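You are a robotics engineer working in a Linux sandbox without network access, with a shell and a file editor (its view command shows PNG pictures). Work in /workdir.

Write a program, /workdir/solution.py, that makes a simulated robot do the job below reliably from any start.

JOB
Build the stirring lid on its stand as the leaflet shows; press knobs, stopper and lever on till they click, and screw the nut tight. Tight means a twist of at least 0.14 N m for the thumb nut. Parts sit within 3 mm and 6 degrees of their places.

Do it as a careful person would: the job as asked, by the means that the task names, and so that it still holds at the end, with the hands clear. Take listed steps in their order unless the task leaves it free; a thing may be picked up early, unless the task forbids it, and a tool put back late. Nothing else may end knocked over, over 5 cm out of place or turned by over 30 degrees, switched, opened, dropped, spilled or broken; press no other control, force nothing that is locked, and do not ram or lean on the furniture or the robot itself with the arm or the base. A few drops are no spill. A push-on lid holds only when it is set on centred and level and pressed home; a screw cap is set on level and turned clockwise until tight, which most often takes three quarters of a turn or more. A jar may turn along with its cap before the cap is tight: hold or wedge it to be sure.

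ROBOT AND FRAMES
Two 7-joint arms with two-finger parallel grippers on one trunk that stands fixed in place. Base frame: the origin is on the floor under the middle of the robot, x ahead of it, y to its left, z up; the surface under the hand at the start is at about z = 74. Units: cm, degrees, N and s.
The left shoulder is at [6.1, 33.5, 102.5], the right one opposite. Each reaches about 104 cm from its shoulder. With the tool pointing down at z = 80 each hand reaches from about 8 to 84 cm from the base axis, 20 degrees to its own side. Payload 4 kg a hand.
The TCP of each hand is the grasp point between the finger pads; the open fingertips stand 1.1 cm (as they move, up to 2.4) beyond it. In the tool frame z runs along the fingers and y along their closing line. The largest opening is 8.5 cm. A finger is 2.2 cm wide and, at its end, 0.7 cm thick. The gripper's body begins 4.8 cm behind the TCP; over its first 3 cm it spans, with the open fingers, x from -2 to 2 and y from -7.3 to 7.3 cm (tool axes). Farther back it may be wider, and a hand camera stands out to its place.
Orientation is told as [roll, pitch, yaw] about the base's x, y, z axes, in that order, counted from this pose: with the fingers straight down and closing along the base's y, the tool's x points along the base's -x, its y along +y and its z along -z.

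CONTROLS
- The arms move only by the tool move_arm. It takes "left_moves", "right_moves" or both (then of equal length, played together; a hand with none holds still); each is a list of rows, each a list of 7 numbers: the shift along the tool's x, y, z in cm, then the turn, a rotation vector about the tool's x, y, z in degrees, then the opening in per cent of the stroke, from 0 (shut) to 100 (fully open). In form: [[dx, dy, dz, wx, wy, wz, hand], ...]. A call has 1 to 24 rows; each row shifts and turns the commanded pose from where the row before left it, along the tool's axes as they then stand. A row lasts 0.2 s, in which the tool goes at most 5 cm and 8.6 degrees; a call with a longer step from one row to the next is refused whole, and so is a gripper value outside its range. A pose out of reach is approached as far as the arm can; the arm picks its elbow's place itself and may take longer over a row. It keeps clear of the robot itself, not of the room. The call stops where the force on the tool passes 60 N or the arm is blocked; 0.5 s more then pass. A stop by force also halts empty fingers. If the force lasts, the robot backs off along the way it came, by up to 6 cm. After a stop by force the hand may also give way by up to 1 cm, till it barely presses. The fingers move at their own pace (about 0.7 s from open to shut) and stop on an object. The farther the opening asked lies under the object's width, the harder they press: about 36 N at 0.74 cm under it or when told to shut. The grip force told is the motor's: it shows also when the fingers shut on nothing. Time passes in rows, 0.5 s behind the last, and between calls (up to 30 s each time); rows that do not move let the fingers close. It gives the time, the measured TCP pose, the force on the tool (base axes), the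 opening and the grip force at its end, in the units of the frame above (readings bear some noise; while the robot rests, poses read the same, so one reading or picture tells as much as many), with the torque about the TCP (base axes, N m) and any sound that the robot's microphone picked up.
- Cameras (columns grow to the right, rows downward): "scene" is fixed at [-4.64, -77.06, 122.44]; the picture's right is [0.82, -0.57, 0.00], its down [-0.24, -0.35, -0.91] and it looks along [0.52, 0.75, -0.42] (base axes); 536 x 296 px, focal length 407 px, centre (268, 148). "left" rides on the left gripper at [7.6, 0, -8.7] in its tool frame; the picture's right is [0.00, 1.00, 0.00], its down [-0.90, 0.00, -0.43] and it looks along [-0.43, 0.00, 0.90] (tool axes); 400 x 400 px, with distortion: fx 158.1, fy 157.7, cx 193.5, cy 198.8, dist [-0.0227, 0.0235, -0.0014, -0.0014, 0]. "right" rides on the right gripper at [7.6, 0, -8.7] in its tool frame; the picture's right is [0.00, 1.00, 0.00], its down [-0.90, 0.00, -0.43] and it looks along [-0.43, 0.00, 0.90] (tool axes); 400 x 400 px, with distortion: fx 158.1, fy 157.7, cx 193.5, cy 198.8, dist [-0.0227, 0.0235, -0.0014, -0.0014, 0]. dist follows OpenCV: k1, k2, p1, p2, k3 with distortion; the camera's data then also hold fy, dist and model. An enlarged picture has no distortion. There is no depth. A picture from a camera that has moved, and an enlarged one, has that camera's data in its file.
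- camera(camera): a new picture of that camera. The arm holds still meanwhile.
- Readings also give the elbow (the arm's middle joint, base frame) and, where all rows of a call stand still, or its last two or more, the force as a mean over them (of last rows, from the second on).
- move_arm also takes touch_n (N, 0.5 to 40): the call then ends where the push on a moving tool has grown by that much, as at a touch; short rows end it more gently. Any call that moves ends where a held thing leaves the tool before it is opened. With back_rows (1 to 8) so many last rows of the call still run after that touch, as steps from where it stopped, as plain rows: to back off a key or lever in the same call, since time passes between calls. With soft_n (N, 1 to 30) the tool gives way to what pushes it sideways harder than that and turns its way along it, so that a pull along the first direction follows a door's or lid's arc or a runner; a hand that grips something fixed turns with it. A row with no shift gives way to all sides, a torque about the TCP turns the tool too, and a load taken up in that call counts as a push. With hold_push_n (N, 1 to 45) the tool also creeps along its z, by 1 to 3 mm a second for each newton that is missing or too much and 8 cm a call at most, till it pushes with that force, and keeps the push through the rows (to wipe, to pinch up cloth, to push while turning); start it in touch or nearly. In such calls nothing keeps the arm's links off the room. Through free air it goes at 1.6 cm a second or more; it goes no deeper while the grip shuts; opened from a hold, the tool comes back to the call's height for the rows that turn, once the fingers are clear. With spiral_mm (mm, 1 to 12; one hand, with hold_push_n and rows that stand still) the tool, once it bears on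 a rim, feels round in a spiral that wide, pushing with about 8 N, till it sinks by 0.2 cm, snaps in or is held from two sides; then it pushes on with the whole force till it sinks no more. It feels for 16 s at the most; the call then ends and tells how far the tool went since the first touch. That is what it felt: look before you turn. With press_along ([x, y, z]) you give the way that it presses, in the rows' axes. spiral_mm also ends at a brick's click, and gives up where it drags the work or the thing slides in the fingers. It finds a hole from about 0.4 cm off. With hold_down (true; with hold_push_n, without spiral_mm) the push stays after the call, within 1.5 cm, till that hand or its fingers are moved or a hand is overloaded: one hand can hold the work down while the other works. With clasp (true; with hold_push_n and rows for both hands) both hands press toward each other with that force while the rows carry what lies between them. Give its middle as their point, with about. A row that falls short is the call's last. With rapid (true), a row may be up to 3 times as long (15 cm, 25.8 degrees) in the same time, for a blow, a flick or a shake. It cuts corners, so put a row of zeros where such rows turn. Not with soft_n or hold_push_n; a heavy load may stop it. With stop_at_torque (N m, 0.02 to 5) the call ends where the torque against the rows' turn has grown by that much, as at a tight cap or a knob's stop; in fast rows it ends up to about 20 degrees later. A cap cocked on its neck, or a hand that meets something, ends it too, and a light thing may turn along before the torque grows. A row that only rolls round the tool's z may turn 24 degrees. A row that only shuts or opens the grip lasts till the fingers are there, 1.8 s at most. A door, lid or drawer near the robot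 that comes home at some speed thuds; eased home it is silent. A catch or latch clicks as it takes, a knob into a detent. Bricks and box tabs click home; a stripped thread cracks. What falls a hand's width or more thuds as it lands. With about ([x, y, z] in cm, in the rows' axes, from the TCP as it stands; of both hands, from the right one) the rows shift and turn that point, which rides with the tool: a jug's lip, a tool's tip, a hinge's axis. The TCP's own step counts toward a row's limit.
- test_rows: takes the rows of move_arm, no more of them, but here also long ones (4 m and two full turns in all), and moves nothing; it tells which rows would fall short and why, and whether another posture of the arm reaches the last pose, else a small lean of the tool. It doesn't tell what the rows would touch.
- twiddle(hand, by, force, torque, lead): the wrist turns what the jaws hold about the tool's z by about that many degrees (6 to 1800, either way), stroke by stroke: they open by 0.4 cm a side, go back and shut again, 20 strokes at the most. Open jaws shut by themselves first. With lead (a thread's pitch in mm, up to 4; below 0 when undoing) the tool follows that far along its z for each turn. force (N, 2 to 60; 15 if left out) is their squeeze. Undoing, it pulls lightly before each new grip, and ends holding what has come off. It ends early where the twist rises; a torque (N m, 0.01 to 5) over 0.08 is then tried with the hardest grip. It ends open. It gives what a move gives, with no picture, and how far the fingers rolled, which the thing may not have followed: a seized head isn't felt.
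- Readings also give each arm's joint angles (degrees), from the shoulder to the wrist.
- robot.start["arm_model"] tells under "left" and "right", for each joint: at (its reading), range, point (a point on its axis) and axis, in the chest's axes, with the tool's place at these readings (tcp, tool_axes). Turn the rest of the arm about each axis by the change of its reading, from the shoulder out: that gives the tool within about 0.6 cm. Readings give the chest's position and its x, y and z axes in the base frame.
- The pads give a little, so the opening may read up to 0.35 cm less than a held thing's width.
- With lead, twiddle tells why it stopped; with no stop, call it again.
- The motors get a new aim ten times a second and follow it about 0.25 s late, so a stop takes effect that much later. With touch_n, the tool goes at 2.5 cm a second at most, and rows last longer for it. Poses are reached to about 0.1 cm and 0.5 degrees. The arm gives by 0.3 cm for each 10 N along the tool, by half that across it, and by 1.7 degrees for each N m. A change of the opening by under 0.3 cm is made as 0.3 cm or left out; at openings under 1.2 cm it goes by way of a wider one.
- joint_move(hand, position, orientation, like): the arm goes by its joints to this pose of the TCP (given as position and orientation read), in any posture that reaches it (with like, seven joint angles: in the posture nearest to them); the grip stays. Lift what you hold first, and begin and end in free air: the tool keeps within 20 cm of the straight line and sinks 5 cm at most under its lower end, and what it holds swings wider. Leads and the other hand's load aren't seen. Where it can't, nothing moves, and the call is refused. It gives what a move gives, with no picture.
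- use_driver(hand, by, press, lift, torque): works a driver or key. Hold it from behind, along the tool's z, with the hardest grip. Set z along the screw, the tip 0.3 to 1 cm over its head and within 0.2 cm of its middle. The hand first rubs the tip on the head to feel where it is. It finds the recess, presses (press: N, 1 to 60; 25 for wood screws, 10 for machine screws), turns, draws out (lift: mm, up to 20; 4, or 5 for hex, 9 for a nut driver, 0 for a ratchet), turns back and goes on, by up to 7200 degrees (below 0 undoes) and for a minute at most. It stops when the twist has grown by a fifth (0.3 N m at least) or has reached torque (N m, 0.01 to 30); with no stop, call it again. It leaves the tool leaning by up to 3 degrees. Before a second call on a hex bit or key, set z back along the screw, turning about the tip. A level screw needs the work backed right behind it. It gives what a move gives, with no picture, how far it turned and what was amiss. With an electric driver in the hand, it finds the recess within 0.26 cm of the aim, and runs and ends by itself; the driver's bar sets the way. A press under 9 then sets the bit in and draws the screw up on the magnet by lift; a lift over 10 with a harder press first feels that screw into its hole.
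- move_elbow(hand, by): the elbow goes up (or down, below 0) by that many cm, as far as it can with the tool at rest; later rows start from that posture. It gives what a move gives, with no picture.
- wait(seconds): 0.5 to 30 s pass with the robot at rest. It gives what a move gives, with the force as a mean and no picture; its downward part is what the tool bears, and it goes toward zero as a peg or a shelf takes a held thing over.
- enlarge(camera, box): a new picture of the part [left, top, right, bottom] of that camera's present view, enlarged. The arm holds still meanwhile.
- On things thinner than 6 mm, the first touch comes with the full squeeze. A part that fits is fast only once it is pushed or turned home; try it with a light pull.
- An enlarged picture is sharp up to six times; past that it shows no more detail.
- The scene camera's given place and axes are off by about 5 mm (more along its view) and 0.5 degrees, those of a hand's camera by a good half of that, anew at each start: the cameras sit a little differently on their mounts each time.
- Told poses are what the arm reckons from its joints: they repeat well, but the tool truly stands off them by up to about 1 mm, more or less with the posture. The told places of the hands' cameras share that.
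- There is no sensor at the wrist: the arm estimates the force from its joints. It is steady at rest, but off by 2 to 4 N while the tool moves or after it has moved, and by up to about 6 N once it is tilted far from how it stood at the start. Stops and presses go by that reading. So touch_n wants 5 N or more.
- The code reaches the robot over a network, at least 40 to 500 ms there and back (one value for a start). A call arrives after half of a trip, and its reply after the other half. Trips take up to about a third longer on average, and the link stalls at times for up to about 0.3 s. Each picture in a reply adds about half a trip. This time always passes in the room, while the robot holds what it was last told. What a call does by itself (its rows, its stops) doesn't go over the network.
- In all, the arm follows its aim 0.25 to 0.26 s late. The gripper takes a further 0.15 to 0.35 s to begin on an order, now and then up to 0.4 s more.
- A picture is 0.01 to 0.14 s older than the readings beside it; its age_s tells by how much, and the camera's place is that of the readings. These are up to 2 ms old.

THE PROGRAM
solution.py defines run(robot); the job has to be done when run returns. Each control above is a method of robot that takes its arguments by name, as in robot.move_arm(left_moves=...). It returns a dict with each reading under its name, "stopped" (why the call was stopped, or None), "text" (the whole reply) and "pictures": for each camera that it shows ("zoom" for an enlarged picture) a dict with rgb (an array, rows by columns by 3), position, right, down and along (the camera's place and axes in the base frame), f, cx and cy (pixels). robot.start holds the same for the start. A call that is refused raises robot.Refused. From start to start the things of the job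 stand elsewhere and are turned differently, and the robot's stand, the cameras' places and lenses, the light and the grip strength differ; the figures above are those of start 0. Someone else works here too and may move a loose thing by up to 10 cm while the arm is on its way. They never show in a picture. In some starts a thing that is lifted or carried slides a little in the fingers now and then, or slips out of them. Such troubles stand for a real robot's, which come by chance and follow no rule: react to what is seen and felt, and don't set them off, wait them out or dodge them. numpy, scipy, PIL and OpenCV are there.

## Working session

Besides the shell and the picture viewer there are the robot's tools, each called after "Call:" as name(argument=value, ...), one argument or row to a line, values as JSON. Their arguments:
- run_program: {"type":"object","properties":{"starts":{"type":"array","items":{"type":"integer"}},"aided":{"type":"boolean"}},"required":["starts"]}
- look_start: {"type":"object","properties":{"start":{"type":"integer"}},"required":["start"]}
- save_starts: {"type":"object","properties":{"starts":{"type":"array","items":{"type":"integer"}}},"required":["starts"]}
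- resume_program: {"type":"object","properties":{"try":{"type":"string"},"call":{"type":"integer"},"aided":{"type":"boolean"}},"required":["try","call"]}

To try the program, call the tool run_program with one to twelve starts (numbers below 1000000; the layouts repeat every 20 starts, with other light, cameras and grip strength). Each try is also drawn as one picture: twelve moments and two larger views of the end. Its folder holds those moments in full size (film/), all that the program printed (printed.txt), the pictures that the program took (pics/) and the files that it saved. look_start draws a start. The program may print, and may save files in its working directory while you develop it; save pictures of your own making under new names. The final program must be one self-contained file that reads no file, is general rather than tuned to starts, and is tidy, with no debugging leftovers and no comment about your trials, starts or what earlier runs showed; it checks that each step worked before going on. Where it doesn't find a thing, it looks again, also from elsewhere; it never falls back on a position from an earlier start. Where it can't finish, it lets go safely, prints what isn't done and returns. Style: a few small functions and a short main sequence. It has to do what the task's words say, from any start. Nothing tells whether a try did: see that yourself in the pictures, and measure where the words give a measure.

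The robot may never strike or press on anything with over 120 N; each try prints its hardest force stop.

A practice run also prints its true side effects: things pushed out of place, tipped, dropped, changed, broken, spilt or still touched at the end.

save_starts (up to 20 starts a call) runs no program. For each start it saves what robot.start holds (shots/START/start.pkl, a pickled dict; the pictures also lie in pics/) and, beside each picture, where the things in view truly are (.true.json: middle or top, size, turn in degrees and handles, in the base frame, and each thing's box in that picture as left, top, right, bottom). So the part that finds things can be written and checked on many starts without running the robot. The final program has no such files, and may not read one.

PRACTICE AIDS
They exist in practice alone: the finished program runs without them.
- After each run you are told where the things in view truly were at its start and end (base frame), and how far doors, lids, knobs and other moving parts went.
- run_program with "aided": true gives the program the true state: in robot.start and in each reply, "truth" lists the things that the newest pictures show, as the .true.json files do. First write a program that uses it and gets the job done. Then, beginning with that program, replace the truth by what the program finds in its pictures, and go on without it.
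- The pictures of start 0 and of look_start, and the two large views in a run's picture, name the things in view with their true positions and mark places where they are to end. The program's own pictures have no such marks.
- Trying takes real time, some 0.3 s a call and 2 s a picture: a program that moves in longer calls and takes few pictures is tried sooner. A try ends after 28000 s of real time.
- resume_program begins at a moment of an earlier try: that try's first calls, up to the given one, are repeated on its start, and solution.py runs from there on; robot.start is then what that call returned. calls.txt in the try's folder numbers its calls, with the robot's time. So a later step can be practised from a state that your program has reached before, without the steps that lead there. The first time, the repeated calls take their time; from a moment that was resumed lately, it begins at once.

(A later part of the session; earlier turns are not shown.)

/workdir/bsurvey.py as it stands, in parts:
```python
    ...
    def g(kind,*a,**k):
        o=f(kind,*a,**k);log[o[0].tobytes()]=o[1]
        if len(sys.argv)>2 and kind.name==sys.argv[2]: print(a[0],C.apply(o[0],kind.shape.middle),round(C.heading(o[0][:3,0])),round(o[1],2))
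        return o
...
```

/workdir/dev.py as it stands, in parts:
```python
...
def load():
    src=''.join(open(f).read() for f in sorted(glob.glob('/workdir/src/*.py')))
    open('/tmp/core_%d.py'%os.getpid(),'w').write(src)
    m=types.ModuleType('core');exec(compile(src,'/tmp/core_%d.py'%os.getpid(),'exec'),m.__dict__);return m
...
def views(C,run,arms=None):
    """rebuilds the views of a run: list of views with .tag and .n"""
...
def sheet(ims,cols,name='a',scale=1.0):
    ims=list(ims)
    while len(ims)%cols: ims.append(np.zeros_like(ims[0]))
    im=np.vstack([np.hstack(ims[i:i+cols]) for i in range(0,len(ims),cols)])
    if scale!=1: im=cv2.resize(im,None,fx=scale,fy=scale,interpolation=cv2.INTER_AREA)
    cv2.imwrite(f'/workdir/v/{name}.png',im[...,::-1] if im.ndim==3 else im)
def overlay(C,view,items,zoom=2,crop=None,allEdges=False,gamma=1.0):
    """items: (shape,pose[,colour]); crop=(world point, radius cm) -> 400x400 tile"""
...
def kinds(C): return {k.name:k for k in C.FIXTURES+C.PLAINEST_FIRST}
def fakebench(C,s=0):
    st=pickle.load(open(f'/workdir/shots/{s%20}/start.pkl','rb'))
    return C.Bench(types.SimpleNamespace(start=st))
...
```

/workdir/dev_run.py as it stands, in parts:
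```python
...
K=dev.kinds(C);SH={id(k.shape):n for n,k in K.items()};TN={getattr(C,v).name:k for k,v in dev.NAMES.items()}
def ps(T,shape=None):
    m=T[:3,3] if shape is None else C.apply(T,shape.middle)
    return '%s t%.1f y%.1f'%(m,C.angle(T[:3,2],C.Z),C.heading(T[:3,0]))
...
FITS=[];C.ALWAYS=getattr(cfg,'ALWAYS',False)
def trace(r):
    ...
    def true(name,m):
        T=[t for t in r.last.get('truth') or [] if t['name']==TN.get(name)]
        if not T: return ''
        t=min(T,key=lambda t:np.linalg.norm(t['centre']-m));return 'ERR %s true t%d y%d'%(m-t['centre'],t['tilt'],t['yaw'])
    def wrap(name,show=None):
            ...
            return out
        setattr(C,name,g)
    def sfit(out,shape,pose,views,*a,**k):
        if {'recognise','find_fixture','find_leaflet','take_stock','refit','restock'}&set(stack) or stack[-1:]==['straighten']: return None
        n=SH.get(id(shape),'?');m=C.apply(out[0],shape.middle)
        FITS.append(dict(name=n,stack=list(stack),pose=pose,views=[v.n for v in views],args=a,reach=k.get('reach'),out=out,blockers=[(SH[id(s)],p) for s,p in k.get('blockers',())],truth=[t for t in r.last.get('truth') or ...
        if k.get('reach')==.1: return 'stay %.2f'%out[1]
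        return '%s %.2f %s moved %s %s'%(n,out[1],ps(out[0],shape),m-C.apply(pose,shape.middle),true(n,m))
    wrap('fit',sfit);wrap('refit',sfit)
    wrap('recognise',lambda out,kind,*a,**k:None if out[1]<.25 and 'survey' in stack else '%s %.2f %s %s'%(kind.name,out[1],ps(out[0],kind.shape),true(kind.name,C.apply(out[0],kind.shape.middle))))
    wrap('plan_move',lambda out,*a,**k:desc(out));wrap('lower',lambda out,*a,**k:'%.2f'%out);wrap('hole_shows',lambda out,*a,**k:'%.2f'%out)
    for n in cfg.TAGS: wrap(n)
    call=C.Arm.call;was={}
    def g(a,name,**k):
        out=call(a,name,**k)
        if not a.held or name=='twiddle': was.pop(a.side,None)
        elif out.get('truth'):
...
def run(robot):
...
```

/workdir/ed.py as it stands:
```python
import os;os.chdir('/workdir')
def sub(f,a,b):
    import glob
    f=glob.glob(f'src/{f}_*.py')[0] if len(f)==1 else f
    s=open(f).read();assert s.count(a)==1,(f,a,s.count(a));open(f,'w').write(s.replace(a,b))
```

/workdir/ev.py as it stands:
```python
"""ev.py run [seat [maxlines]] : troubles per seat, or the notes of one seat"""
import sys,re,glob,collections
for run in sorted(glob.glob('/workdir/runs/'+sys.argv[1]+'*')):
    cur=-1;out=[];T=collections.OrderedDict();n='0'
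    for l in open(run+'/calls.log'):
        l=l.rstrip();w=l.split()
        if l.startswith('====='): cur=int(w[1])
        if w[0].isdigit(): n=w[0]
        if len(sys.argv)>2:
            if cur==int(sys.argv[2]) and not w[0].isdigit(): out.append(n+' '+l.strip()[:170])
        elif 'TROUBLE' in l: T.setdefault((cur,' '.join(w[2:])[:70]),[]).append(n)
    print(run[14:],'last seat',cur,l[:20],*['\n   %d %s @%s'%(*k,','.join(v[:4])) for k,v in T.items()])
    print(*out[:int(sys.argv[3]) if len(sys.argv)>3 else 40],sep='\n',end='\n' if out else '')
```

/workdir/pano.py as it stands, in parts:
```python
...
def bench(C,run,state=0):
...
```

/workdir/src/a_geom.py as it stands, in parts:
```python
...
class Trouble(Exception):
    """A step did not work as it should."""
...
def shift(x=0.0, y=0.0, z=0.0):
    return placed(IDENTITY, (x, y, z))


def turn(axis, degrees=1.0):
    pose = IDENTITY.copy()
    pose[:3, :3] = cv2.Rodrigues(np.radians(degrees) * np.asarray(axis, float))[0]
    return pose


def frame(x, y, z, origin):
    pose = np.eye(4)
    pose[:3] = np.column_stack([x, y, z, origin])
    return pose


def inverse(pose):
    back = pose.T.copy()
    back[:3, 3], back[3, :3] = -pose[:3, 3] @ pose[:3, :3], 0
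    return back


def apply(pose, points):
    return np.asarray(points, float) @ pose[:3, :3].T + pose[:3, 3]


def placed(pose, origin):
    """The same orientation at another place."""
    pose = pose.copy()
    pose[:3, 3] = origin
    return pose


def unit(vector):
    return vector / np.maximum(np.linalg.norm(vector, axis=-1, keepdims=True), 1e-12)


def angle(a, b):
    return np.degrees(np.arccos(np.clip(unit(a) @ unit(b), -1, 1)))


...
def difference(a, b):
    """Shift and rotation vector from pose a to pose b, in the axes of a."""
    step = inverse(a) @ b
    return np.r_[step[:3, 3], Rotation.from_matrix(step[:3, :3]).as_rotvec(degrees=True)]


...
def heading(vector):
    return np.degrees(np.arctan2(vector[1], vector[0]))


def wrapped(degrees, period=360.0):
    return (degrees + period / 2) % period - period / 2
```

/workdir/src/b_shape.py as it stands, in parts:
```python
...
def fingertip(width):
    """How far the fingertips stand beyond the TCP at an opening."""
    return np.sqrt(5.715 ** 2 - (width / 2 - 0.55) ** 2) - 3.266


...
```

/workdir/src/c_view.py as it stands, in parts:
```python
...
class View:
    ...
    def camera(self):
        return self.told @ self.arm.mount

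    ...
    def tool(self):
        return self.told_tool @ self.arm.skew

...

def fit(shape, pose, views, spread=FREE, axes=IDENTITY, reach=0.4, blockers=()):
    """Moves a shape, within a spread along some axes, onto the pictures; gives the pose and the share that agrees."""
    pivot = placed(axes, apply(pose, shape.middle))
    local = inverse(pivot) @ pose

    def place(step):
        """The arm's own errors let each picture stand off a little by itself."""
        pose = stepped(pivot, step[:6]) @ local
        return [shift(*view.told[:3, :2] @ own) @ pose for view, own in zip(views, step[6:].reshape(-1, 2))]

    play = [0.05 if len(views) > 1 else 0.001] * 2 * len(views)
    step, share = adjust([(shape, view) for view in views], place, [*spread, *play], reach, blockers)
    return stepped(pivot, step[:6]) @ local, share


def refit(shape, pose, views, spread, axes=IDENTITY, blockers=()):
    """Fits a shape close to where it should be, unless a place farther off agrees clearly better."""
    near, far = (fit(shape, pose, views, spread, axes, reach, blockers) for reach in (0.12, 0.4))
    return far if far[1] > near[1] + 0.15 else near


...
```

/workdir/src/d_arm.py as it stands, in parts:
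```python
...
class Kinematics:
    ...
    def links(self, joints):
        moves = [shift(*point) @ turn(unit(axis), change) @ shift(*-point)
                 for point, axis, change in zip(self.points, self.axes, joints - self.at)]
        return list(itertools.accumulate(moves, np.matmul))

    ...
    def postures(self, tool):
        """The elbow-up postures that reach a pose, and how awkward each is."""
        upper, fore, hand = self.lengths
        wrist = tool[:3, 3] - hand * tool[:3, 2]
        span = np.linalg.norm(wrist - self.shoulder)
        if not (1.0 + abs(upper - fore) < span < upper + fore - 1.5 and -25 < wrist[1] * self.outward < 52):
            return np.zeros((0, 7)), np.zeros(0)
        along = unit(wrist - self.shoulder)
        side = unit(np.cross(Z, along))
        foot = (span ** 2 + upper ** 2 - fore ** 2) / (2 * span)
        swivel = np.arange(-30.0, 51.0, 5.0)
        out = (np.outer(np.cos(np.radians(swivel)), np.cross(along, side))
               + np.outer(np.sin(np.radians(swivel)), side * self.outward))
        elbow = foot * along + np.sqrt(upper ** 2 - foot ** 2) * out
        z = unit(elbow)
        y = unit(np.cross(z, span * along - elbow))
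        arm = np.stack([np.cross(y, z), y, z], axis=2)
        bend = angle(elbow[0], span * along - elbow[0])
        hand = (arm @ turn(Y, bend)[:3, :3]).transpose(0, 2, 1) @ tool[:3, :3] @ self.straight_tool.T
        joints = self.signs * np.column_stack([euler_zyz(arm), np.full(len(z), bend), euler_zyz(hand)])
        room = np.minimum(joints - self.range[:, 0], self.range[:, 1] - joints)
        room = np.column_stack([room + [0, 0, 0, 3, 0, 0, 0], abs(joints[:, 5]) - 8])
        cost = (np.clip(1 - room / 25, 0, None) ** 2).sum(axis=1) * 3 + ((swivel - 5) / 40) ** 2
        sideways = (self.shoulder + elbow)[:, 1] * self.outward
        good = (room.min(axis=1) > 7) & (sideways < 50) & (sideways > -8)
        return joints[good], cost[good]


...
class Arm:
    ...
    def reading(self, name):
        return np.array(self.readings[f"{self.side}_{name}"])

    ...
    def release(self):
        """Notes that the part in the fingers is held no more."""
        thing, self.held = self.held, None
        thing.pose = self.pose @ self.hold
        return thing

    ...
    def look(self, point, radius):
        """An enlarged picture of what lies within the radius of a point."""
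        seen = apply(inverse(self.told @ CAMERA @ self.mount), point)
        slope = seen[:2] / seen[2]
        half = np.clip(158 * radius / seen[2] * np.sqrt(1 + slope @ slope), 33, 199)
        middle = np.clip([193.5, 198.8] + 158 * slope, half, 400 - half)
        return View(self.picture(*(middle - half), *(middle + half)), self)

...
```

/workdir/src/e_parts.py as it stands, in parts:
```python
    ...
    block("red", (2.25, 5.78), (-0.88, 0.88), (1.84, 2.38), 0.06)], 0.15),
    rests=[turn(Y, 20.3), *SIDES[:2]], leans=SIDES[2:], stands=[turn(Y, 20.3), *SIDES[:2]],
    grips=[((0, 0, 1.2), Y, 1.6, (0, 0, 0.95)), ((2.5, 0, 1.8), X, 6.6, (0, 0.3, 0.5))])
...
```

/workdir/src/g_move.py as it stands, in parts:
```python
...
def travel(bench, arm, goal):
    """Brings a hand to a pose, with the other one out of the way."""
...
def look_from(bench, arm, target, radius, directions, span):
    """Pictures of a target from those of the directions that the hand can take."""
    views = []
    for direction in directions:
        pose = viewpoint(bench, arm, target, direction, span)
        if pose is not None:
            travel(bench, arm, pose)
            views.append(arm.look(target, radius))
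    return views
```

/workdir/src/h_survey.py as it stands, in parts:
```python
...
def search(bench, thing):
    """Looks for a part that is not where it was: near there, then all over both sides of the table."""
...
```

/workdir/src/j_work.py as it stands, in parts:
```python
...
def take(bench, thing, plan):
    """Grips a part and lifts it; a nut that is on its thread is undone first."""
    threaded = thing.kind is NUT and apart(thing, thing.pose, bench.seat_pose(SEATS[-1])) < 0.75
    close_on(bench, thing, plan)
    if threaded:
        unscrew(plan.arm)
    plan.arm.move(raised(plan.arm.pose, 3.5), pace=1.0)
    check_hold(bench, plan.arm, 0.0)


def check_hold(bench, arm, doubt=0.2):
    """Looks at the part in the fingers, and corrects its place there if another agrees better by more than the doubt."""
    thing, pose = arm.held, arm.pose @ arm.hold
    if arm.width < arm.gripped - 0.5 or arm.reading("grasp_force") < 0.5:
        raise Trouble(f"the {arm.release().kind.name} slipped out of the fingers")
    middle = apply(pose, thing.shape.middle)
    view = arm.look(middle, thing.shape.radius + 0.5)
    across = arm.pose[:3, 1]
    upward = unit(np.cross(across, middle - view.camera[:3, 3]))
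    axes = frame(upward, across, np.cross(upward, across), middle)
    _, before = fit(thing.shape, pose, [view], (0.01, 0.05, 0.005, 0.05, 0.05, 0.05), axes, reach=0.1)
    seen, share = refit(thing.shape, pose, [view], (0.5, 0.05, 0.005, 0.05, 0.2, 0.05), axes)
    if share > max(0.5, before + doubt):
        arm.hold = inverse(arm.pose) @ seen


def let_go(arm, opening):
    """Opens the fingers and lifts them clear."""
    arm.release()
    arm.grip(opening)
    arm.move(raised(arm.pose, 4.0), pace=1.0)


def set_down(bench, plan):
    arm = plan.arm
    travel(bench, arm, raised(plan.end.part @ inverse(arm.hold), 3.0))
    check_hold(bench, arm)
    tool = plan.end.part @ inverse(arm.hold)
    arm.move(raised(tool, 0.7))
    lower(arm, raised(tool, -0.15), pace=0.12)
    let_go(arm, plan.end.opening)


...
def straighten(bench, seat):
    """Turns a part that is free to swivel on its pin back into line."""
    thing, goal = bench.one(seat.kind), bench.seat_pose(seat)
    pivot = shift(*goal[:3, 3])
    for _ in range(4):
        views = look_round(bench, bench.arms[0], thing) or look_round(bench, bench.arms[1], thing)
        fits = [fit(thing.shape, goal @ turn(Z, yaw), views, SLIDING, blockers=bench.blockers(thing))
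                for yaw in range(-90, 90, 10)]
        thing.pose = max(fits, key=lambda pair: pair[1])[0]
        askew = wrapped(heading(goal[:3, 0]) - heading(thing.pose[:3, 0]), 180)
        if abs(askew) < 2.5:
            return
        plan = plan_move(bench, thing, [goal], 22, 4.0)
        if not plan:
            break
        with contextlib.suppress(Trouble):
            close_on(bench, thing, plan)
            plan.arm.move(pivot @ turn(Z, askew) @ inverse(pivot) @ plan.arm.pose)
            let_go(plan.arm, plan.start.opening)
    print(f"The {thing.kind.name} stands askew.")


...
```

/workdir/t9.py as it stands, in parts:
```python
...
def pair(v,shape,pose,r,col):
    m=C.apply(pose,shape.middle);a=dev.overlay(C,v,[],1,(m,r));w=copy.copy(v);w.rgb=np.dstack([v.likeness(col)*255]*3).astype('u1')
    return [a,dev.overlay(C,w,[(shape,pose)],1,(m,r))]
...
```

```bash
cd /workdir && cat pano.py bsurvey.py | head -70; cat > wrist.py <<'E'
import dev,numpy as np,glob,re
C=dev.load();b=dev.fakebench(C);L=b.arms[0].kinematics.lengths;print(L)
P=[]
for f in glob.glob('runs/02[01]_*/calls.log'):
    for l in open(f):
        m=re.search(r'(move_arm ([lr])=|hand=([lr])).*-> (\[.*?\]) (\[.*?\])',l)
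        if not m: continue
        p,o=eval(m[4]),eval(m[5]);R=C.Rotation.from_euler('xyz',o,degrees=True).as_matrix();w=np.array(p)+L[2]*R[:,2]
        P.append((1 if (m[2] or m[3])=='l' else -1,*w,'would meet' in l))
P=np.array(P);P[:,2]*=P[:,0]
for y in range(-30,55,10):
    Q=P[(P[:,2]>=y)&(P[:,2]<y+10)];g=Q[Q[:,4]==0];g=g[np.argsort(g[:,1])]
    print(y,len(Q),'ok',[tuple(r[[1,3]].round().astype(int).tolist()) for r in g[[0,1,2,5,10,20,40]]] if len(g)>40 else len(g),'bad',Q[Q[:,4]==1][:,1:4].round().tolist()[:4])
E
python3 wrist.py
```

```text
"""helpers: rebuild the bench and the panoramas of a run"""
import dev,numpy as np,pickle,cv2,types,glob
def bench(C,run,state=0):
    run=glob.glob('/workdir/runs/'+run)[0];D=pickle.load(open(f'{run}/state_{state}.pkl','rb'));K=dev.kinds(C)
    st=pickle.load(open('/workdir/shots/0/start.pkl','rb'));st={**st,**D['readings'],**D['model']}
    b=C.Bench(types.SimpleNamespace(start=st));b.table=D['table'];b.unseen=0.
    for a,d in zip(b.arms,D['arms']): vars(a).update(d)
    for n,d in D['things']: t=C.Thing(K[n]);vars(t).update(d);b.things.append(t)
    V,arms=dev.views(C,run)
    for a in b.arms: vars(arms[a.side]).update(mount=a.mount,skew=a.skew,balance=a.balance)
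    return b,V
def panos(C,V,lo=0,hi=1e9):
    out=[];V=[v for v in V if lo<=v.n<=hi];i=0
    while i+6<=len(V):
        G=V[i:i+6]
        if G[-1].n-G[0].n==5 and all(np.allclose(g.told_tool,G[0].told_tool,atol=.06) for g in G):
            whole,focal,centre=np.zeros((800,1160,3),np.uint8),495.,np.array([580.,600.])
            for g in G:
                z=focal/g.focal;cv2.warpAffine(g.rgb,np.column_stack([z*np.eye(2),centre-z*g.centre]),whole.shape[1::-1],whole,borderMode=cv2.BORDER_TRANSPARENT)
            g.arm.told,g.arm.width=g.told_tool,g.width
            v=C.View(dict(rgb=whole,right=g.told[:3,0],down=g.told[:3,1],along=g.told[:3,2],position=g.told[:3,3],f=focal,cx=centre[0],cy=centre[1]),g.arm);v.n=g.n;v.truth=g.truth;out.append(v);i+=6
        else: i+=1
    return out
def draw(C,v,things):
    im=v.rgb.copy()
    for t in things:
        if t.pose is None: continue
        i=t.shape.outline(C.apply(C.inverse(t.pose),v.camera[:3,3]))[0]
        for p in v.project(C.apply(t.pose,t.shape.points[i])):
            if abs(p).max()<1e4: cv2.circle(im,(int(p[0]*8),int(p[1]*8)),8,(255,0,255),-1,cv2.LINE_AA,3)
    return im
def loadpan(C,f):
    D=pickle.load(open(f,'rb'));s=int(f[:-4].split('start')[-1]);b=dev.fakebench(C,s);A={a.side:a for a in b.arms};V=[]
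    for k,a in A.items(): a.mount,a.skew,a.balance=D['arms'][k]
    for rgb,told,fo,c,tool,w,side in D['views']:
        v=C.View(dict(rgb=rgb,right=told[:3,0],down=told[:3,1],along=told[:3,2],position=told[:3,3],f=fo,cx=c[0],cy=c[1]),A[side]);v.told_tool,v.width=tool,w;V.append(v)
    b.things=[C.Thing(C.STAND,D['stand'])]+[C.Thing(C.LEAFLET,D['leaflet'])]*(D['leaflet'] is not None);b.table=D['stand'][2,3]
    return b,V,s
"""bsurvey.py runglob : replays the survey's perception on saved panoramas"""
import dev,pano,numpy as np,cv2,glob,sys,time,multiprocessing as mp
cv2.setNumThreads(1)
C=dev.load();np.set_printoptions(precision=1,suppress=True);TN={getattr(C,v).name:k for k,v in dev.NAMES.items()}
def one(run):
    b,V=pano.bench(C,run,0);P=[p for p in pano.panos(C,V,0,125)][1:5];t0=time.process_time()
    T={(t['name'],tuple(t['centre'])):t for v in V if v.n<=P[-1].n for t in (v.truth or [])};T=list(T.values())+dev.truth(int(run.split('start')[1]))
    b.things=[b.one(C.STAND),b.one(C.LEAFLET)];out=[]
    if not C.find_fixture(b,C.LARGE_BOARD,P[:2],45): out.append('NO LARGE')
    if not C.find_fixture(b,C.SMALL_BOARD,P[2:],45): out.append('NO SMALL')
    b.things+=[C.Thing(s.kind) for s in C.SEATS];log={};f=C.recognise
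    def g(kind,*a,**k):
        o=f(kind,*a,**k);log[o[0].tobytes()]=o[1]
        if len(sys.argv)>2 and kind.name==sys.argv[2]: print(a[0],C.apply(o[0],kind.shape.middle),round(C.heading(o[0][:3,0])),round(o[1],2))
        return o
    C.recognise=g;C.take_stock(b,P,C.PLAINEST_FIRST,b.table+1.);C.recognise=f
    for t in b.things:
        if t.kind in C.FIXTURES: continue
        if t.pose is None: out.append('MISS '+t.kind.name);continue
        q=min((q for q in T if q['name']==TN[t.kind.name]),key=lambda q:np.linalg.norm(q['centre']-t.middle));e=np.linalg.norm(q['centre']-t.middle);s=log.get(t.pose.tobytes(),0)
        if e>.5 or s<.5: out.append('%s%s %.2f e%.1f'%('BAD '*int(e>.5),t.kind.name,s,e))
    return '%s %.0fs %s'%(run,time.process_time()-t0,' | '.join(out))
if __name__=='__main__':
    runs=sorted(r[5:-12] for g in sys.argv[1].split(',') for r in glob.glob('runs/'+g+'/state_0.pkl'))
    with mp.Pool(2) as p:
        for s in p.imap(one,runs): print(s,flush=True)
[42.08542028 31.43909986 30.95001616]
-30 559 ok [(-2, 94), (-1, 95), (-1, 92), (-1, 97), (0, 94), (7, 93), (9, 102)] bad [[9.0, -23.0, 101.0], [9.0, -23.0, 101.0], [6.0, -21.0, 104.0], [6.0, -22.0, 96.0]]
-20 1480 ok [(-3, 95), (-3, 92), (-3, 96), (1, 92), (1, 93), (1, 96), (2, 94)] bad []
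-10 2655 ok [(2, 106), (2, 106), (5, 108), (6, 99), (7, 101), (7, 101), (11, 102)] bad [[3.0, -1.0, 111.0], [3.0, -0.0, 109.0], [3.0, -2.0, 106.0], [2.0, -0.0, 110.0]]
0 3259 ok [(0, 106), (0, 106), (2, 92), (2, 95), (2, 96), (5, 95), (15, 106)] bad [[-0.0, 4.0, 107.0], [-0.0, 4.0, 107.0], [2.0, 3.0, 112.0], [3.0, 1.0, 107.0]]
10 2283 ok [(22, 114), (22, 118), (22, 113), (23, 110), (23, 113), (25, 113), (26, 113)] bad []
20 1875 ok [(21, 124), (21, 124), (24, 122), (25, 121), (26, 121), (29, 121), (31, 113)] bad []
30 745 ok [(27, 121), (27, 121), (29, 121), (30, 121), (31, 121), (32, 116), (33, 111)] bad []
40 1781 ok [(23, 121), (23, 121), (23, 121), (31, 114), (33, 118), (36, 121), (38, 143)] bad []
50 33 ok 33 bad []
```

```bash
cd /workdir && cat > wrist.py <<'E'
import dev,numpy as np,glob,re,collections
C=dev.load()
P=[]
for f in glob.glob('runs/02[01]_*/calls.log'):
    for l in open(f):
        m=re.search(r'(move_arm ([lr])=|hand=([lr])).*-> (\[.*?\]) (\[.*?\])',l)
        if not m or not(l.split()[1] in('close_on','set_down','insert') or 'would meet' in l): continue
        p,o=eval(m[4]),eval(m[5]);R=C.Rotation.from_euler('xyz',o,degrees=True).as_matrix();w=np.array(p)+31*R[:,2]
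        s=1 if (m[2] or m[3])=='l' else -1
        P.append((w[0],w[1]*s,w[2],'would meet' in l))
P=np.array(P)
import cv2
im=np.full((500,1000,3),255,'u1')
for x,y,z,bad in P[np.argsort(P[:,3])]:
    if x>25: continue
    c=(0,0,255) if bad else (0,150,0)
    cv2.circle(im,(int(300+y*8),int(400-x*12)),3,c,-1);cv2.circle(im,(int(780+(z-100)*10),int(400-x*12)),3,c,-1)
for x in(0,10,20): cv2.line(im,(0,400-x*12),(1000,400-x*12),(200,200,200))
for y in range(-30,31,10): cv2.line(im,(300+y*8,0),(300+y*8,500),(200,200,200));cv2.putText(im,'y%d'%y,(300+y*8,490),0,.4,(0,0,0))
for z in(90,100,110): cv2.line(im,(780+(z-100)*10,0),(780+(z-100)*10,500),(200,200,200));cv2.putText(im,'z%d'%z,(780+(z-100)*10,490),0,.4,(0,0,0))
cv2.imwrite('v/a.png',im)
E
python3 wrist.py; grep -h "would meet\|out of reach" runs/02[01]_*/calls.log | sed 's/.*->//' | sed 's/\[[^]]*\] [0-9.]*  .*(row [0-9]*://' | cut -c1-120 | head -20
```

```text
 [14.55,8.93,79.38] [0.1,30.1,-135.6]  the arm would meet the robot's body; short by 2.7 cm and 7.0 degrees)
 [13.02,12.39,80.81] [1.7,29.4,-141.7]  the arm would meet the robot's body; short by 2.9 cm and 8.0 degrees)
 [29.19,-13.76,79.37] [-0.7,45.2,-154.7]  the arm would meet the other arm; short by 0.8 cm and 0.0 degrees)
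 [29.19,-13.75,79.35] [-0.7,45.2,-154.7]  the arm would meet the other arm; short by 3.0 cm and 0.0 degrees)
 [32.36,14.45,88.23] [-0.4,59.9,164.6]  the arm would meet the other arm; short by 1.5 cm and 0.0 degrees)
 [12.76,9.92,79.59] [-0.2,27.4,-150.5]  the arm would meet the robot's body; short by 3.4 cm and 2.0 degrees)
 [13.12,12.15,80.85] [1.4,29.2,-141.6]  the arm would meet the robot's body; short by 2.9 cm and 8.0 degrees)
 [13.44,6.23,79.61] [-1.6,24.1,-151.1]  the arm would meet the robot's body; short by 0.5 cm and 0.0 degrees)
 [12.99,12.22,80.9] [1.3,29.1,-142.0]  the arm would meet the robot's body; short by 2.9 cm and 8.0 degrees)
 [12.23,12.32,79.73] [2.4,28.9,-140.8]  the arm would meet the robot's body; short by 1.6 cm and 8.0 degrees)
 [12.61,14.0,80.93] [2.9,31.5,-138.1]  the arm would meet the robot's body; short by 0.7 cm and 3.0 degrees)
 [9.93,10.21,82.71] [-12.2,21.6,-153.9]  the arm would meet the robot's body; short by 1.9 cm and 7.0 degrees)
 [12.46,12.56,84.57] [1.7,27.9,-134.9]  the arm would meet the robot's body; short by 2.6 cm and 7.0 degrees)
 [11.94,10.81,79.54] [-6.9,24.5,-149.9]  the arm would meet the robot's body; short by 0.5 cm and 2.0 degrees)
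 [12.05,12.79,80.34] [0.8,29.7,-145.4]  the arm would meet the robot's body; short by 1.7 cm and 4.0 degrees)
 [9.55,10.4,81.18] [-11.2,21.2,-151.0]  the arm would meet the robot's body; short by 1.9 cm and 6.0 degrees)
 [11.03,13.23,83.8] [1.6,28.5,-139.2]  the arm would meet the robot's body; short by 0.9 cm and 3.0 degrees)
 [28.73,8.92,79.69] [10.8,57.9,163.4]  the arm would meet the other arm; short by 1.5 cm and 7.0 degrees)
 [29.19,7.93,80.77] [-2.6,58.8,143.2]  the arm would meet the other arm; short by 2.9 cm and 5.0 degrees)
 [29.15,7.92,81.01] [-2.7,58.9,143.1]  the arm would meet the other arm; short by 0.5 cm and 0.0 degrees)
```

View /workdir/v/a.png

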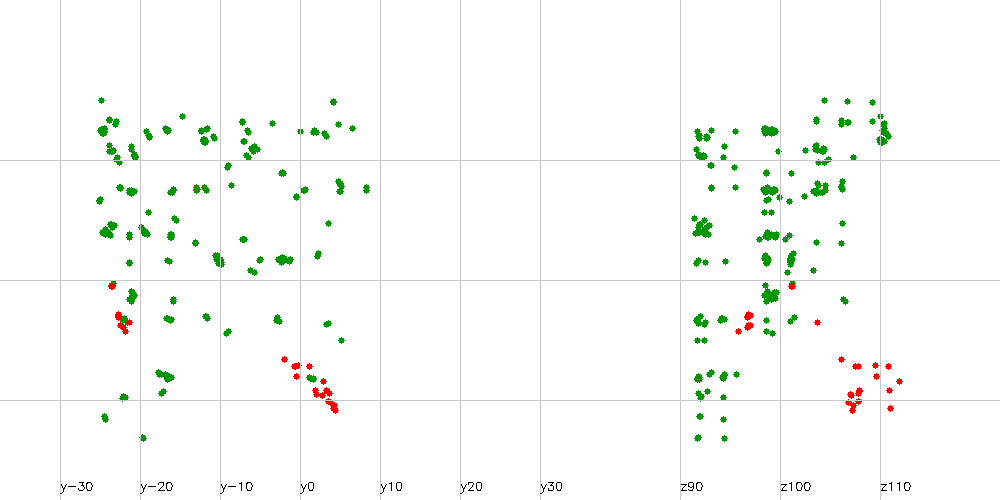

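```bash
cd /workdir && for s in 10 14 16 19; do python3 ev.py 021_start$s 1 34 | grep -v "fit stay\|^021\|^ \+[0-9]\|stand 0" | cut -c1-135; echo; done
```

```text
128 ===== 1 lid
138 recognise lid 0.81 [36.02 34.59 76.56] t0.0 y68.5 ERR [ 0.02 -0.01 -0.04] true t0 y69
138 plan_move l 0.9 w2.2 pick(0.7 tilt 0 yaw -142 o3.4) place(0.2 tilt 0 yaw 60 o3.4) end tilt 0
143 refit lid 0.86 [36.03 34.58 76.56] t0.0 y68.5 moved [ 0.01 -0.01 -0.  ] ERR [ 0.03 -0.02 -0.04] true t0 y69
145 lower 0.08
148 refit lid 0.78 [36.01 34.59 80.01] t0.2 y68.4 moved [-0.03 -0.02  0.02] ERR [ 0.01 -0.01  0.01] true t0 y68
150 SLIDE lid tool [0.07 0.22 0.08] world [-0.23  0.05 -0.08] tilt 3 true t3 y-97 w2.04
153 refit lid 0.30 [47.94  6.41 92.38] t0.1 y-89.7 moved [ 0.05 -0.    0.01] ERR [0.34 0.01 0.08] true t3 y-97
156 refit lid 0.32 [48.02  6.34 90.49] t0.1 y-89.8 moved [-0.   -0.02 -0.01] ERR [0.32 0.04 0.09] true t3 y-97
158 lower -0.02
160 SLIDE lid tool [ 0.07  0.06 -0.27] world [-0.09 -0.03  0.27] tilt -0 true t3 y-97 w2.04
160 lower 0.33
164 refit lid 0.35 [47.93  6.46 82.89] t0.0 y-90.6 moved [ 0.02  0.04 -0.  ] ERR [ 0.33  0.06 -0.51] true t3 y-97
173 fit lid 0.53 [47.88  6.4  83.36] t3.1 y-92.1 moved [-0.03 -0.02  0.47] ERR [ 0.28  0.   -0.04] true t3 y-97
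173 TROUBLE confirm the lid is not seen on its seat
219 recognise lid 0.70 [47.64  6.41 83.34] t3.1 y-97.3 ERR [ 0.04  0.01 -0.06] true t3 y-97
219 plan_move l 0.6 w2.2 pick(0.4 tilt 3 yaw 53 o3.4) place(0.2 tilt 0 yaw 60 o3.4) end tilt 0
222 refit lid 0.84 [47.65  6.41 83.34] t3.1 y-97.3 moved [ 0.01 -0.   -0.  ] ERR [ 0.05  0.01 -0.06] true t3 y-97
224 lower 0.04
227 refit lid 0.75 [47.63  6.39 86.9 ] t3.4 y-97.4 moved [ 0.03 -0.02  0.  ] ERR [ 0.03 -0.01  0.  ] true t3 y-97
230 refit lid 0.73 [47.94  6.49 92.35] t0.4 y-89.4 moved [0.   0.04 0.02] ERR [ 0.04 -0.01 -0.05] true t1 y-89
233 refit lid 0.75 [47.91  6.4  90.52] t0.1 y-90.0 moved [-0.01 -0.   -0.  ] ERR [ 0.01 -0.    0.02] true t0 y-90
235 lower 0.05

130 ===== 1 lid
146 recognise lid 0.81 [29.74 32.97 76.49] t0.0 y-176.5 ERR [ 0.04 -0.03 -0.11] true t0 y-177
146 plan_move l 1.2 w2.2 pick(0.9 tilt 0 yaw -146 o3.4) place(0.2 tilt 0 yaw -60 o3.4) end tilt 0
152 refit lid 0.06 [29.76 32.84 76.49] t0.0 y-175.7 moved [ 0.03 -0.14 -0.  ] ERR [-3.94 -3.66 -0.11] true t0 y-178
152 TROUBLE close_on the lid is not where it was
186 recognise lid 0.83 [33.65 36.57 76.49] t0.0 y-177.6 ERR [-0.05  0.07 -0.11] true t0 y-178
199 recognise lid 0.80 [33.72 36.56 76.49] t0.0 y-177.8 ERR [ 0.02  0.06 -0.11] true t0 y-178
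199 plan_move l 0.6 w2.2 pick(0.3 tilt 0 yaw 32 o3.4) place(0.3 tilt 0 yaw 120 o3.4) end tilt 0
202 refit lid 0.85 [33.74 36.6  76.49] t0.0 y-177.8 moved [0.03 0.04 0.  ] ERR [ 0.04  0.1  -0.11] true t0 y-178
204 lower 0.02
207 refit lid 0.79 [33.75 36.59 79.93] t0.1 y-177.7 moved [-0.02  0.02 -0.  ] ERR [ 0.05  0.09 -0.07] true t0 y-178
213 refit lid 0.79 [42.94  6.31 92.38] t0.2 y-89.8 moved [ 0.01 -0.03 -0.02] ERR [-0.06  0.11 -0.12] true t0 y-90
216 refit lid 0.79 [42.96  6.42 90.56] t0.3 y-89.8 moved [-0.   -0.01 -0.  ] ERR [-0.04  0.12 -0.14] true t0 y-90
218 lower -0.02
220 lower -0.11
224 refit lid 0.78 [42.98  6.41 82.93] t0.0 y-90.0 moved [ 0.08 -0.03 -0.  ] ERR [-0.02  0.01  0.03] true t0 y-90
233 fit lid 0.82 [42.99  6.41 82.8 ] t0.3 y-90.0 moved [ 0.09 -0.03 -0.14] ERR [-0.01  0.01 -0.1 ] true t0 y-90
233 STATE 2 call 233 cpu 66

130 ===== 1 lid
143 recognise lid 0.80 [32.74 35.93 76.64] t0.0 y-63.6 ERR [0.04 0.03 0.04] true t0 y-64
143 plan_move l 1.2 w2.2 pick(0.9 tilt 0 yaw -34 o3.4) place(0.2 tilt 0 yaw -60 o3.4) end tilt 0
148 refit lid 0.88 [32.75 35.95 76.64] t0.0 y-63.5 moved [0.01 0.02 0.  ] ERR [0.05 0.05 0.04] true t0 y-64
150 lower -0.07
153 refit lid 0.67 [32.75 35.96 80.09] t0.2 y-63.8 moved [-0.03  0.   -0.02] ERR [ 0.05 -0.04 -0.01] true t0 y-64
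159 refit lid 0.56 [42.94  6.31 92.38] t0.2 y-89.7 moved [0.01 0.01 0.  ] ERR [0.04 0.01 0.08] true t0 y-90
162 refit lid 0.52 [42.98  6.35 90.47] t0.2 y-90.2 moved [-0.    0.01 -0.01] ERR [-0.02 -0.05  0.07] true t1 y-90
164 SLIDE lid tool [-0.12  0.25  0.13] world [ 0.27  0.02 -0.13] tilt 1 true t1 y-84 w2.04
164 lower -0.03
166 lower 0.61
169 refit lid 0.30 [43.06  6.32 91.27] t0.3 y-89.8 moved [-0.02  0.04 -0.04] ERR [-0.34 -0.08 -0.03] true t1 y-83
172 refit lid 0.33 [42.86  6.52 90.44] t0.3 y-89.8 moved [-0.02  0.02 -0.02] ERR [-0.24 -0.08 -0.06] true t1 y-83
174 lower -0.08
176 lower 0.61
179 refit lid 0.30 [42.99  6.44 91.28] t0.2 y-89.7 moved [ 0.01  0.02 -0.01] ERR [-0.31 -0.06 -0.02] true t2 y-83
182 refit lid 0.31 [43.04  6.21 90.35] t0.3 y-90.2 moved [-0.02  0.04 -0.04] ERR [-0.26 -0.09 -0.05] true t1 y-83
184 SLIDE lid tool [-0.01  0.09 -0.18] world [0.08 0.04 0.18] tilt 0 true t1 y-83 w2.04
184 lower -0.01
186 lower 0.56

132 ===== 1 lid
141 recognise lid 0.82 [37.38 25.01 76.6 ] t0.0 y-34.5 ERR [-0.02  0.01  0.  ] true t0 y-35
141 plan_move l 0.7 w2.2 pick(0.5 tilt 0 yaw 115 o3.4) place(0.2 tilt 0 yaw 60 o3.4) end tilt 0
145 refit lid 0.85 [37.4 25.  76.6] t0.0 y-34.6 moved [ 0.02 -0.01  0.  ] ERR [ 0. -0.  0.] true t0 y-35
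147 lower -0.07
149 TROUBLE take the lid slipped out of the fingers
194 recognise lid 0.83 [37.25 25.13 76.6 ] t0.0 y-35.7 ERR [-0.05  0.03  0.  ] true t0 y-36
194 plan_move l 0.7 w2.2 pick(0.5 tilt 0 yaw 114 o3.4) place(0.2 tilt 0 yaw 60 o3.4) end tilt 0
198 refit lid 0.85 [37.27 25.15 76.6 ] t0.0 y-35.7 moved [0.01 0.03 0.  ] ERR [-0.03  0.05  0.  ] true t0 y-36
200 lower 0.12
204 refit lid 0.81 [37.27 25.17 80.08] t0.2 y-35.7 moved [ 0.04  0.   -0.01] ERR [-0.03  0.07 -0.02] true t0 y-36
210 refit lid 0.74 [47.92 -3.67 92.45] t0.5 y-90.2 moved [-0.01 -0.03 -0.01] ERR [0.02 0.03 0.05] true t0 y-90
213 refit lid 0.76 [47.96 -3.67 90.51] t0.2 y-89.7 moved [-0.02 -0.02 -0.01] ERR [0.06 0.03 0.11] true t0 y-90
215 lower 0.01
217 lower 0.02
221 refit lid 0.86 [47.88 -3.57 82.89] t0.0 y-90.7 moved [-0.08  0.05  0.  ] ERR [-0.02  0.03 -0.01] true t0 y-91
231 fit lid 0.83 [47.85 -3.56 82.93] t0.3 y-90.6 moved [-0.1   0.06  0.03] ERR [-0.05  0.04  0.03] true t0 y-91
231 STATE 2 call 231 cpu 57
```

```bash
cd /workdir && python3 - <<'E'
from ed import sub
sub('e',"stands=[turn(Y, 20.3), *SIDES[:2]]","stands=[turn(Y, 10), *SIDES[:2]]")
sub('d','''        if not (1.0 + abs(upper - fore) < span < upper + fore - 1.5 and -25 < wrist[1] * self.outward < 52):
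''','''        crowded = np.linalg.norm(wrist - [self.shoulder * [1, -1, 1], [-3, 0, 112]], axis=1).min() < 15
        if crowded or not (1.0 + abs(upper - fore) < span < upper + fore - 1.5 and -25 < wrist[1] * self.outward < 52):
''')
sub('c','''def fit(shape, pose, views, spread=FREE, axes=IDENTITY, reach=0.4, blockers=()):
    """Moves a shape, within a spread along some axes, onto the pictures; gives the pose and the share that agrees."""
    pivot = placed(axes, apply(pose, shape.middle))
''','''def fit(shape, pose, views, spread=FREE, pivot=None, reach=0.4, blockers=()):
    """Moves a shape, within a spread in a pivot's axes, onto the pictures; gives the pose and the share that agrees."""
    pivot = shift(*apply(pose, shape.middle)) if pivot is None else pivot
''')
sub('c',"def refit(shape, pose, views, spread, axes=IDENTITY, blockers=()):","def refit(shape, pose, views, spread, pivot=None, blockers=()):")
sub('c',"spread, axes, reach, blockers) for reach","spread, pivot, reach, blockers) for reach")
s=open('src/j_work.py').read()
a=s.index('def check_hold');b=s.index('def let_go')
s=s[:a]+'''def seen_in_hand(kind, pose, view, doubt):
    """Where a part is in the fingers: as it was, unless the picture agrees better, by the doubt, with a slide or a turn."""
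    across, middle = view.tool[:3, 1], apply(view.tool, [0, 0, fingertip(view.width) - 0.5])
    upward = unit(np.cross(across, middle - view.camera[:3, 3]))
    pivot = frame(upward, across, np.cross(upward, across), middle)
    before = fit(kind.shape, pose, [view], (0.01, 0.05, 0.005, 0.05, 0.05, 0.05), pivot, 0.1)[1]
    tries = [(pose, max(0.5, before + doubt)), refit(kind.shape, pose, [view], (0.5, 0.05, 0.005, 0.05, 0.2, 0.05), pivot)]
    if before < 0.6 and not kind.round:
        for axis, degrees in itertools.product((across, pose[:3, 2]), (-14, -7, 7, 14)):
            seen, share = fit(kind.shape, about(middle, turn(axis, degrees)) @ pose, [view], (0.5, 0.05, 0.1, 3, 3, 3), pivot)
            tries.append((seen, share - 0.1))
    return max(tries, key=lambda pair: pair[1])[0]


def check_hold(arm, doubt=0.2):
    """Makes sure that the part is still in the fingers, and of where it is there."""
    thing, pose = arm.held, arm.pose @ arm.hold
    if arm.width < arm.gripped - 0.5 or arm.reading("grasp_force") < 0.5:
        raise Trouble(f"the {arm.release().kind.name} slipped out of the fingers")
    view = arm.look(apply(pose, thing.shape.middle), thing.shape.radius + 0.5)
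    arm.hold = inverse(arm.pose) @ seen_in_hand(thing.kind, pose, view, doubt)


'''+s[b:]
s=s.replace("check_hold(bench, plan.arm, 0.0)","check_hold(plan.arm, 0.0)").replace("check_hold(bench, arm)","check_hold(arm)")
s=s.replace("    pivot = shift(*goal[:3, 3])\n","").replace("pivot @ turn(Z, askew) @ inverse(pivot) @ plan.arm.pose","about(goal[:3, 3], turn(Z, askew)) @ plan.arm.pose")
open('src/j_work.py','w').write(s)
sub('a','''def unit(''','''def about(point, rotation):
    """The motion that turns things about a point."""
    return shift(*point) @ rotation @ shift(*-point)


def unit(''')
sub('d','''        moves = [shift(*point) @ turn(unit(axis), change) @ shift(*-point)
                 for point, axis, change in zip(self.points, self.axes, joints - self.at)]''','''        moves = [about(point, turn(unit(axis), change)) for point, axis, change in zip(self.points, self.axes, joints - self.at)]''')
sub('g','''        if pose is not None:
            travel(bench, arm, pose)
            views.append(arm.look(target, radius))''','''        if pose is not None:
            with contextlib.suppress(Trouble):
                travel(bench, arm, pose)
                views.append(arm.look(target, radius))''')
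sub('dev_run.py',"'refit','restock'}","'refit','restock','seen_in_hand'}")
sub('dev_run.py',"    wrap('fit',sfit);","""    def shand(out,kind,pose,view,doubt):
        m=C.apply(out,kind.shape.middle);n=kind.name
        FITS.append(dict(name=n,stack=['check_hold'],pose=pose,views=[view.n],reach=.1,doubt=doubt,out=(out,0),truth=[t for t in r.last.get('truth') or [] if t['name']==TN.get(n)]))
        return '%s %s moved %s %s'%(n,ps(out,kind.shape),m-C.apply(pose,kind.shape.middle),true(n,m))
    wrap('seen_in_hand',shand);wrap('fit',sfit);""")
E
cat > bhold.py <<'E'
"""replays seen_in_hand on recorded pictures"""
import dev,pano,numpy as np,cv2,glob,sys,pickle,collections,multiprocessing as mp
cv2.setNumThreads(1);C=dev.load();K=dev.kinds(C)
def one(run):
    b,V=pano.bench(C,run,0);V={v.n:v for v in V};out=[];seen=collections.Counter();last=None
    for f in pickle.load(open('runs/'+run+'/fits.pkl','rb')):
        if f['reach']!=.1 or not f['truth'] or 'check_hold' not in f['stack']: continue
        seen[f['name']]+=1
        if seen[f['name']]>(24 if f['name'] in('knob','lid') else 6): continue
        k=K[f['name']];v=V[f['views'][0]];m0=C.apply(f['pose'],k.shape.middle);t=min(f['truth'],key=lambda t:np.linalg.norm(t['centre']-m0))
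        if np.linalg.norm(t['centre']-m0)>2: continue
        p=C.seen_in_hand(k,f['pose'],v,f.get('doubt',0 if 'take' in f['stack'] else .2))
        err=lambda p:(np.linalg.norm((C.apply(p,k.shape.middle)-t['centre'])[:2]),0 if k.round else abs(C.wrapped(C.heading(p[:3,0])-t['yaw'],180)))
        out.append((k.name,run[9:]+':%d'%v.n,*err(f['pose']),*err(p),np.linalg.norm(C.difference(p,f['pose'])[3:])))
    return out
if __name__=='__main__':
    with mp.Pool(2) as p: R=sum(p.map(one,sorted(r[5:-9] for r in glob.glob('runs/'+sys.argv[1]+'*/fits.pkl'))),[])
    for n in sorted({r[0] for r in R}):
        a=np.array([r[2:] for r in R if r[0]==n]);print(n.ljust(13),len(a),'before %.2f/%.2f y%.1f after %.2f/%.2f y%.1f'%(a[:,0].mean(),a[:,0].max(),a[:,1].max(),a[:,2].mean(),a[:,2].max(),a[:,3].max()),
          *['| %s %.2f>%.2f y%.0f>%.0f r%.0f'%(r[1],r[2],r[4],r[3],r[5],r[6]) for r in R if r[0]==n and (r[6]>1.5 or r[4]>.28)][:7])
E
OMP_NUM_THREADS=1 timeout 570 python3 bhold.py 021
```

```text
drive bar     21 before 0.09/0.17 y0.7 after 0.09/0.17 y0.7
knob          208 before 0.08/0.25 y0.0 after 0.09/0.25 y0.0
lever         33 before 0.08/0.13 y1.5 after 0.08/0.17 y1.5
lid           44 before 0.11/0.35 y7.3 after 0.10/0.35 y7.2 | 10:153 0.28>0.02 y7>0 r8 | 10:156 0.32>0.06 y7>0 r8 | 16:169 0.35>0.35 y7>7 r0 | 16:179 0.33>0.33 y7>7 r0 | 16:189 0.35>0.35 y7>7 r0 | 16:192 0.32>0.32 y7>7 r0
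link frame    21 before 0.05/0.11 y0.7 after 0.05/0.11 y0.7
long spring   24 before 0.06/0.13 y0.0 after 0.06/0.13 y0.0
paddle        30 before 0.06/0.14 y1.1 after 0.05/0.12 y1.1
seal          25 before 0.08/0.19 y0.0 after 0.09/0.21 y0.0
short spring  27 before 0.08/0.13 y0.0 after 0.08/0.13 y0.0
shutter       27 before 0.09/0.20 y0.7 after 0.09/0.20 y0.7
stopper       47 before 0.06/0.16 y0.0 after 0.07/0.29 y0.0 | 14:895 0.02>0.29 y0>0 r0
thumb nut     27 before 0.07/0.12 y0.0 after 0.07/0.12 y0.0
washer        21 before 0.08/0.18 y0.0 after 0.08/0.18 y0.0
```

```bash
cd /workdir && cat > t10.py <<'E'
import dev,pano,numpy as np,cv2,pickle
C=dev.load();K=dev.kinds(C);np.set_printoptions(precision=2,suppress=True)
run='021_start16';b,V=pano.bench(C,run,0);V={v.n:v for v in V};ims=[]
for f in pickle.load(open('runs/'+run+'/fits.pkl','rb')):
    if f['reach']==.1 and f['views'][0] in(162,169,172):
        v=V[f['views'][0]];g=C.fit;log=[]
        def h(*a,**k): o=g(*a,**k);log.append(o);return o
        C.fit=h;C.seen_in_hand(C.LID,f['pose'],v,.2);C.fit=g
        print([(round(s,2),round(C.heading(p[:3,0]),1),round(C.angle(p[:3,2],C.Z),1)) for p,s in log])
        ims.append(dev.overlay(C,v,[(C.LID.shape,f['pose']),(C.LID.shape,max(log,key=lambda o:o[1])[0],(0,255,0))],1))
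dev.sheet(ims,3,scale=1.25)
E
python3 t10.py
```

```text
[(0.51, np.float64(-90.2), np.float64(0.3)), (0.53, np.float64(-90.2), np.float64(0.2)), (0.53, np.float64(-90.2), np.float64(0.2)), (0.48, np.float64(-90.2), np.float64(2.1)), (0.55, np.float64(-89.8), np.float64(0.0)), (0.55, np.float64(-89.8), np.float64(0.3)), (0.24, np.float64(-90.7), np.float64(9.4)), (0.34, np.float64(-103.4), np.float64(0.2)), (0.4, np.float64(-96.1), np.float64(0.2)), (0.34, np.float64(-84.9), np.float64(0.3)), (0.32, np.float64(-75.8), np.float64(0.5))]
[(0.29, np.float64(-89.8), np.float64(0.3)), (0.31, np.float64(-89.8), np.float64(0.3)), (0.31, np.float64(-89.8), np.float64(0.3)), (0.22, np.float64(-89.4), np.float64(10.0)), (0.35, np.float64(-87.9), np.float64(2.0)), (0.3, np.float64(-89.8), np.float64(2.2)), (0.19, np.float64(-89.0), np.float64(9.7)), (0.34, np.float64(-104.1), np.float64(1.6)), (0.37, np.float64(-95.5), np.float64(1.7)), (0.52, np.float64(-82.7), np.float64(1.7)), (0.34, np.float64(-78.3), np.float64(1.8))]
[(0.3, np.float64(-89.8), np.float64(0.3)), (0.34, np.float64(-89.8), np.float64(0.3)), (0.34, np.float64(-89.8), np.float64(0.3)), (0.2, np.float64(-89.6), np.float64(9.3)), (0.36, np.float64(-89.3), np.float64(1.6)), (0.31, np.float64(-89.7), np.float64(2.0)), (0.19, np.float64(-88.6), np.float64(10.4)), (0.33, np.float64(-104.0), np.float64(1.3)), (0.35, np.float64(-95.8), np.float64(1.4)), (0.55, np.float64(-82.8), np.float64(1.4)), (0.33, np.float64(-78.2), np.float64(1.5))]
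```

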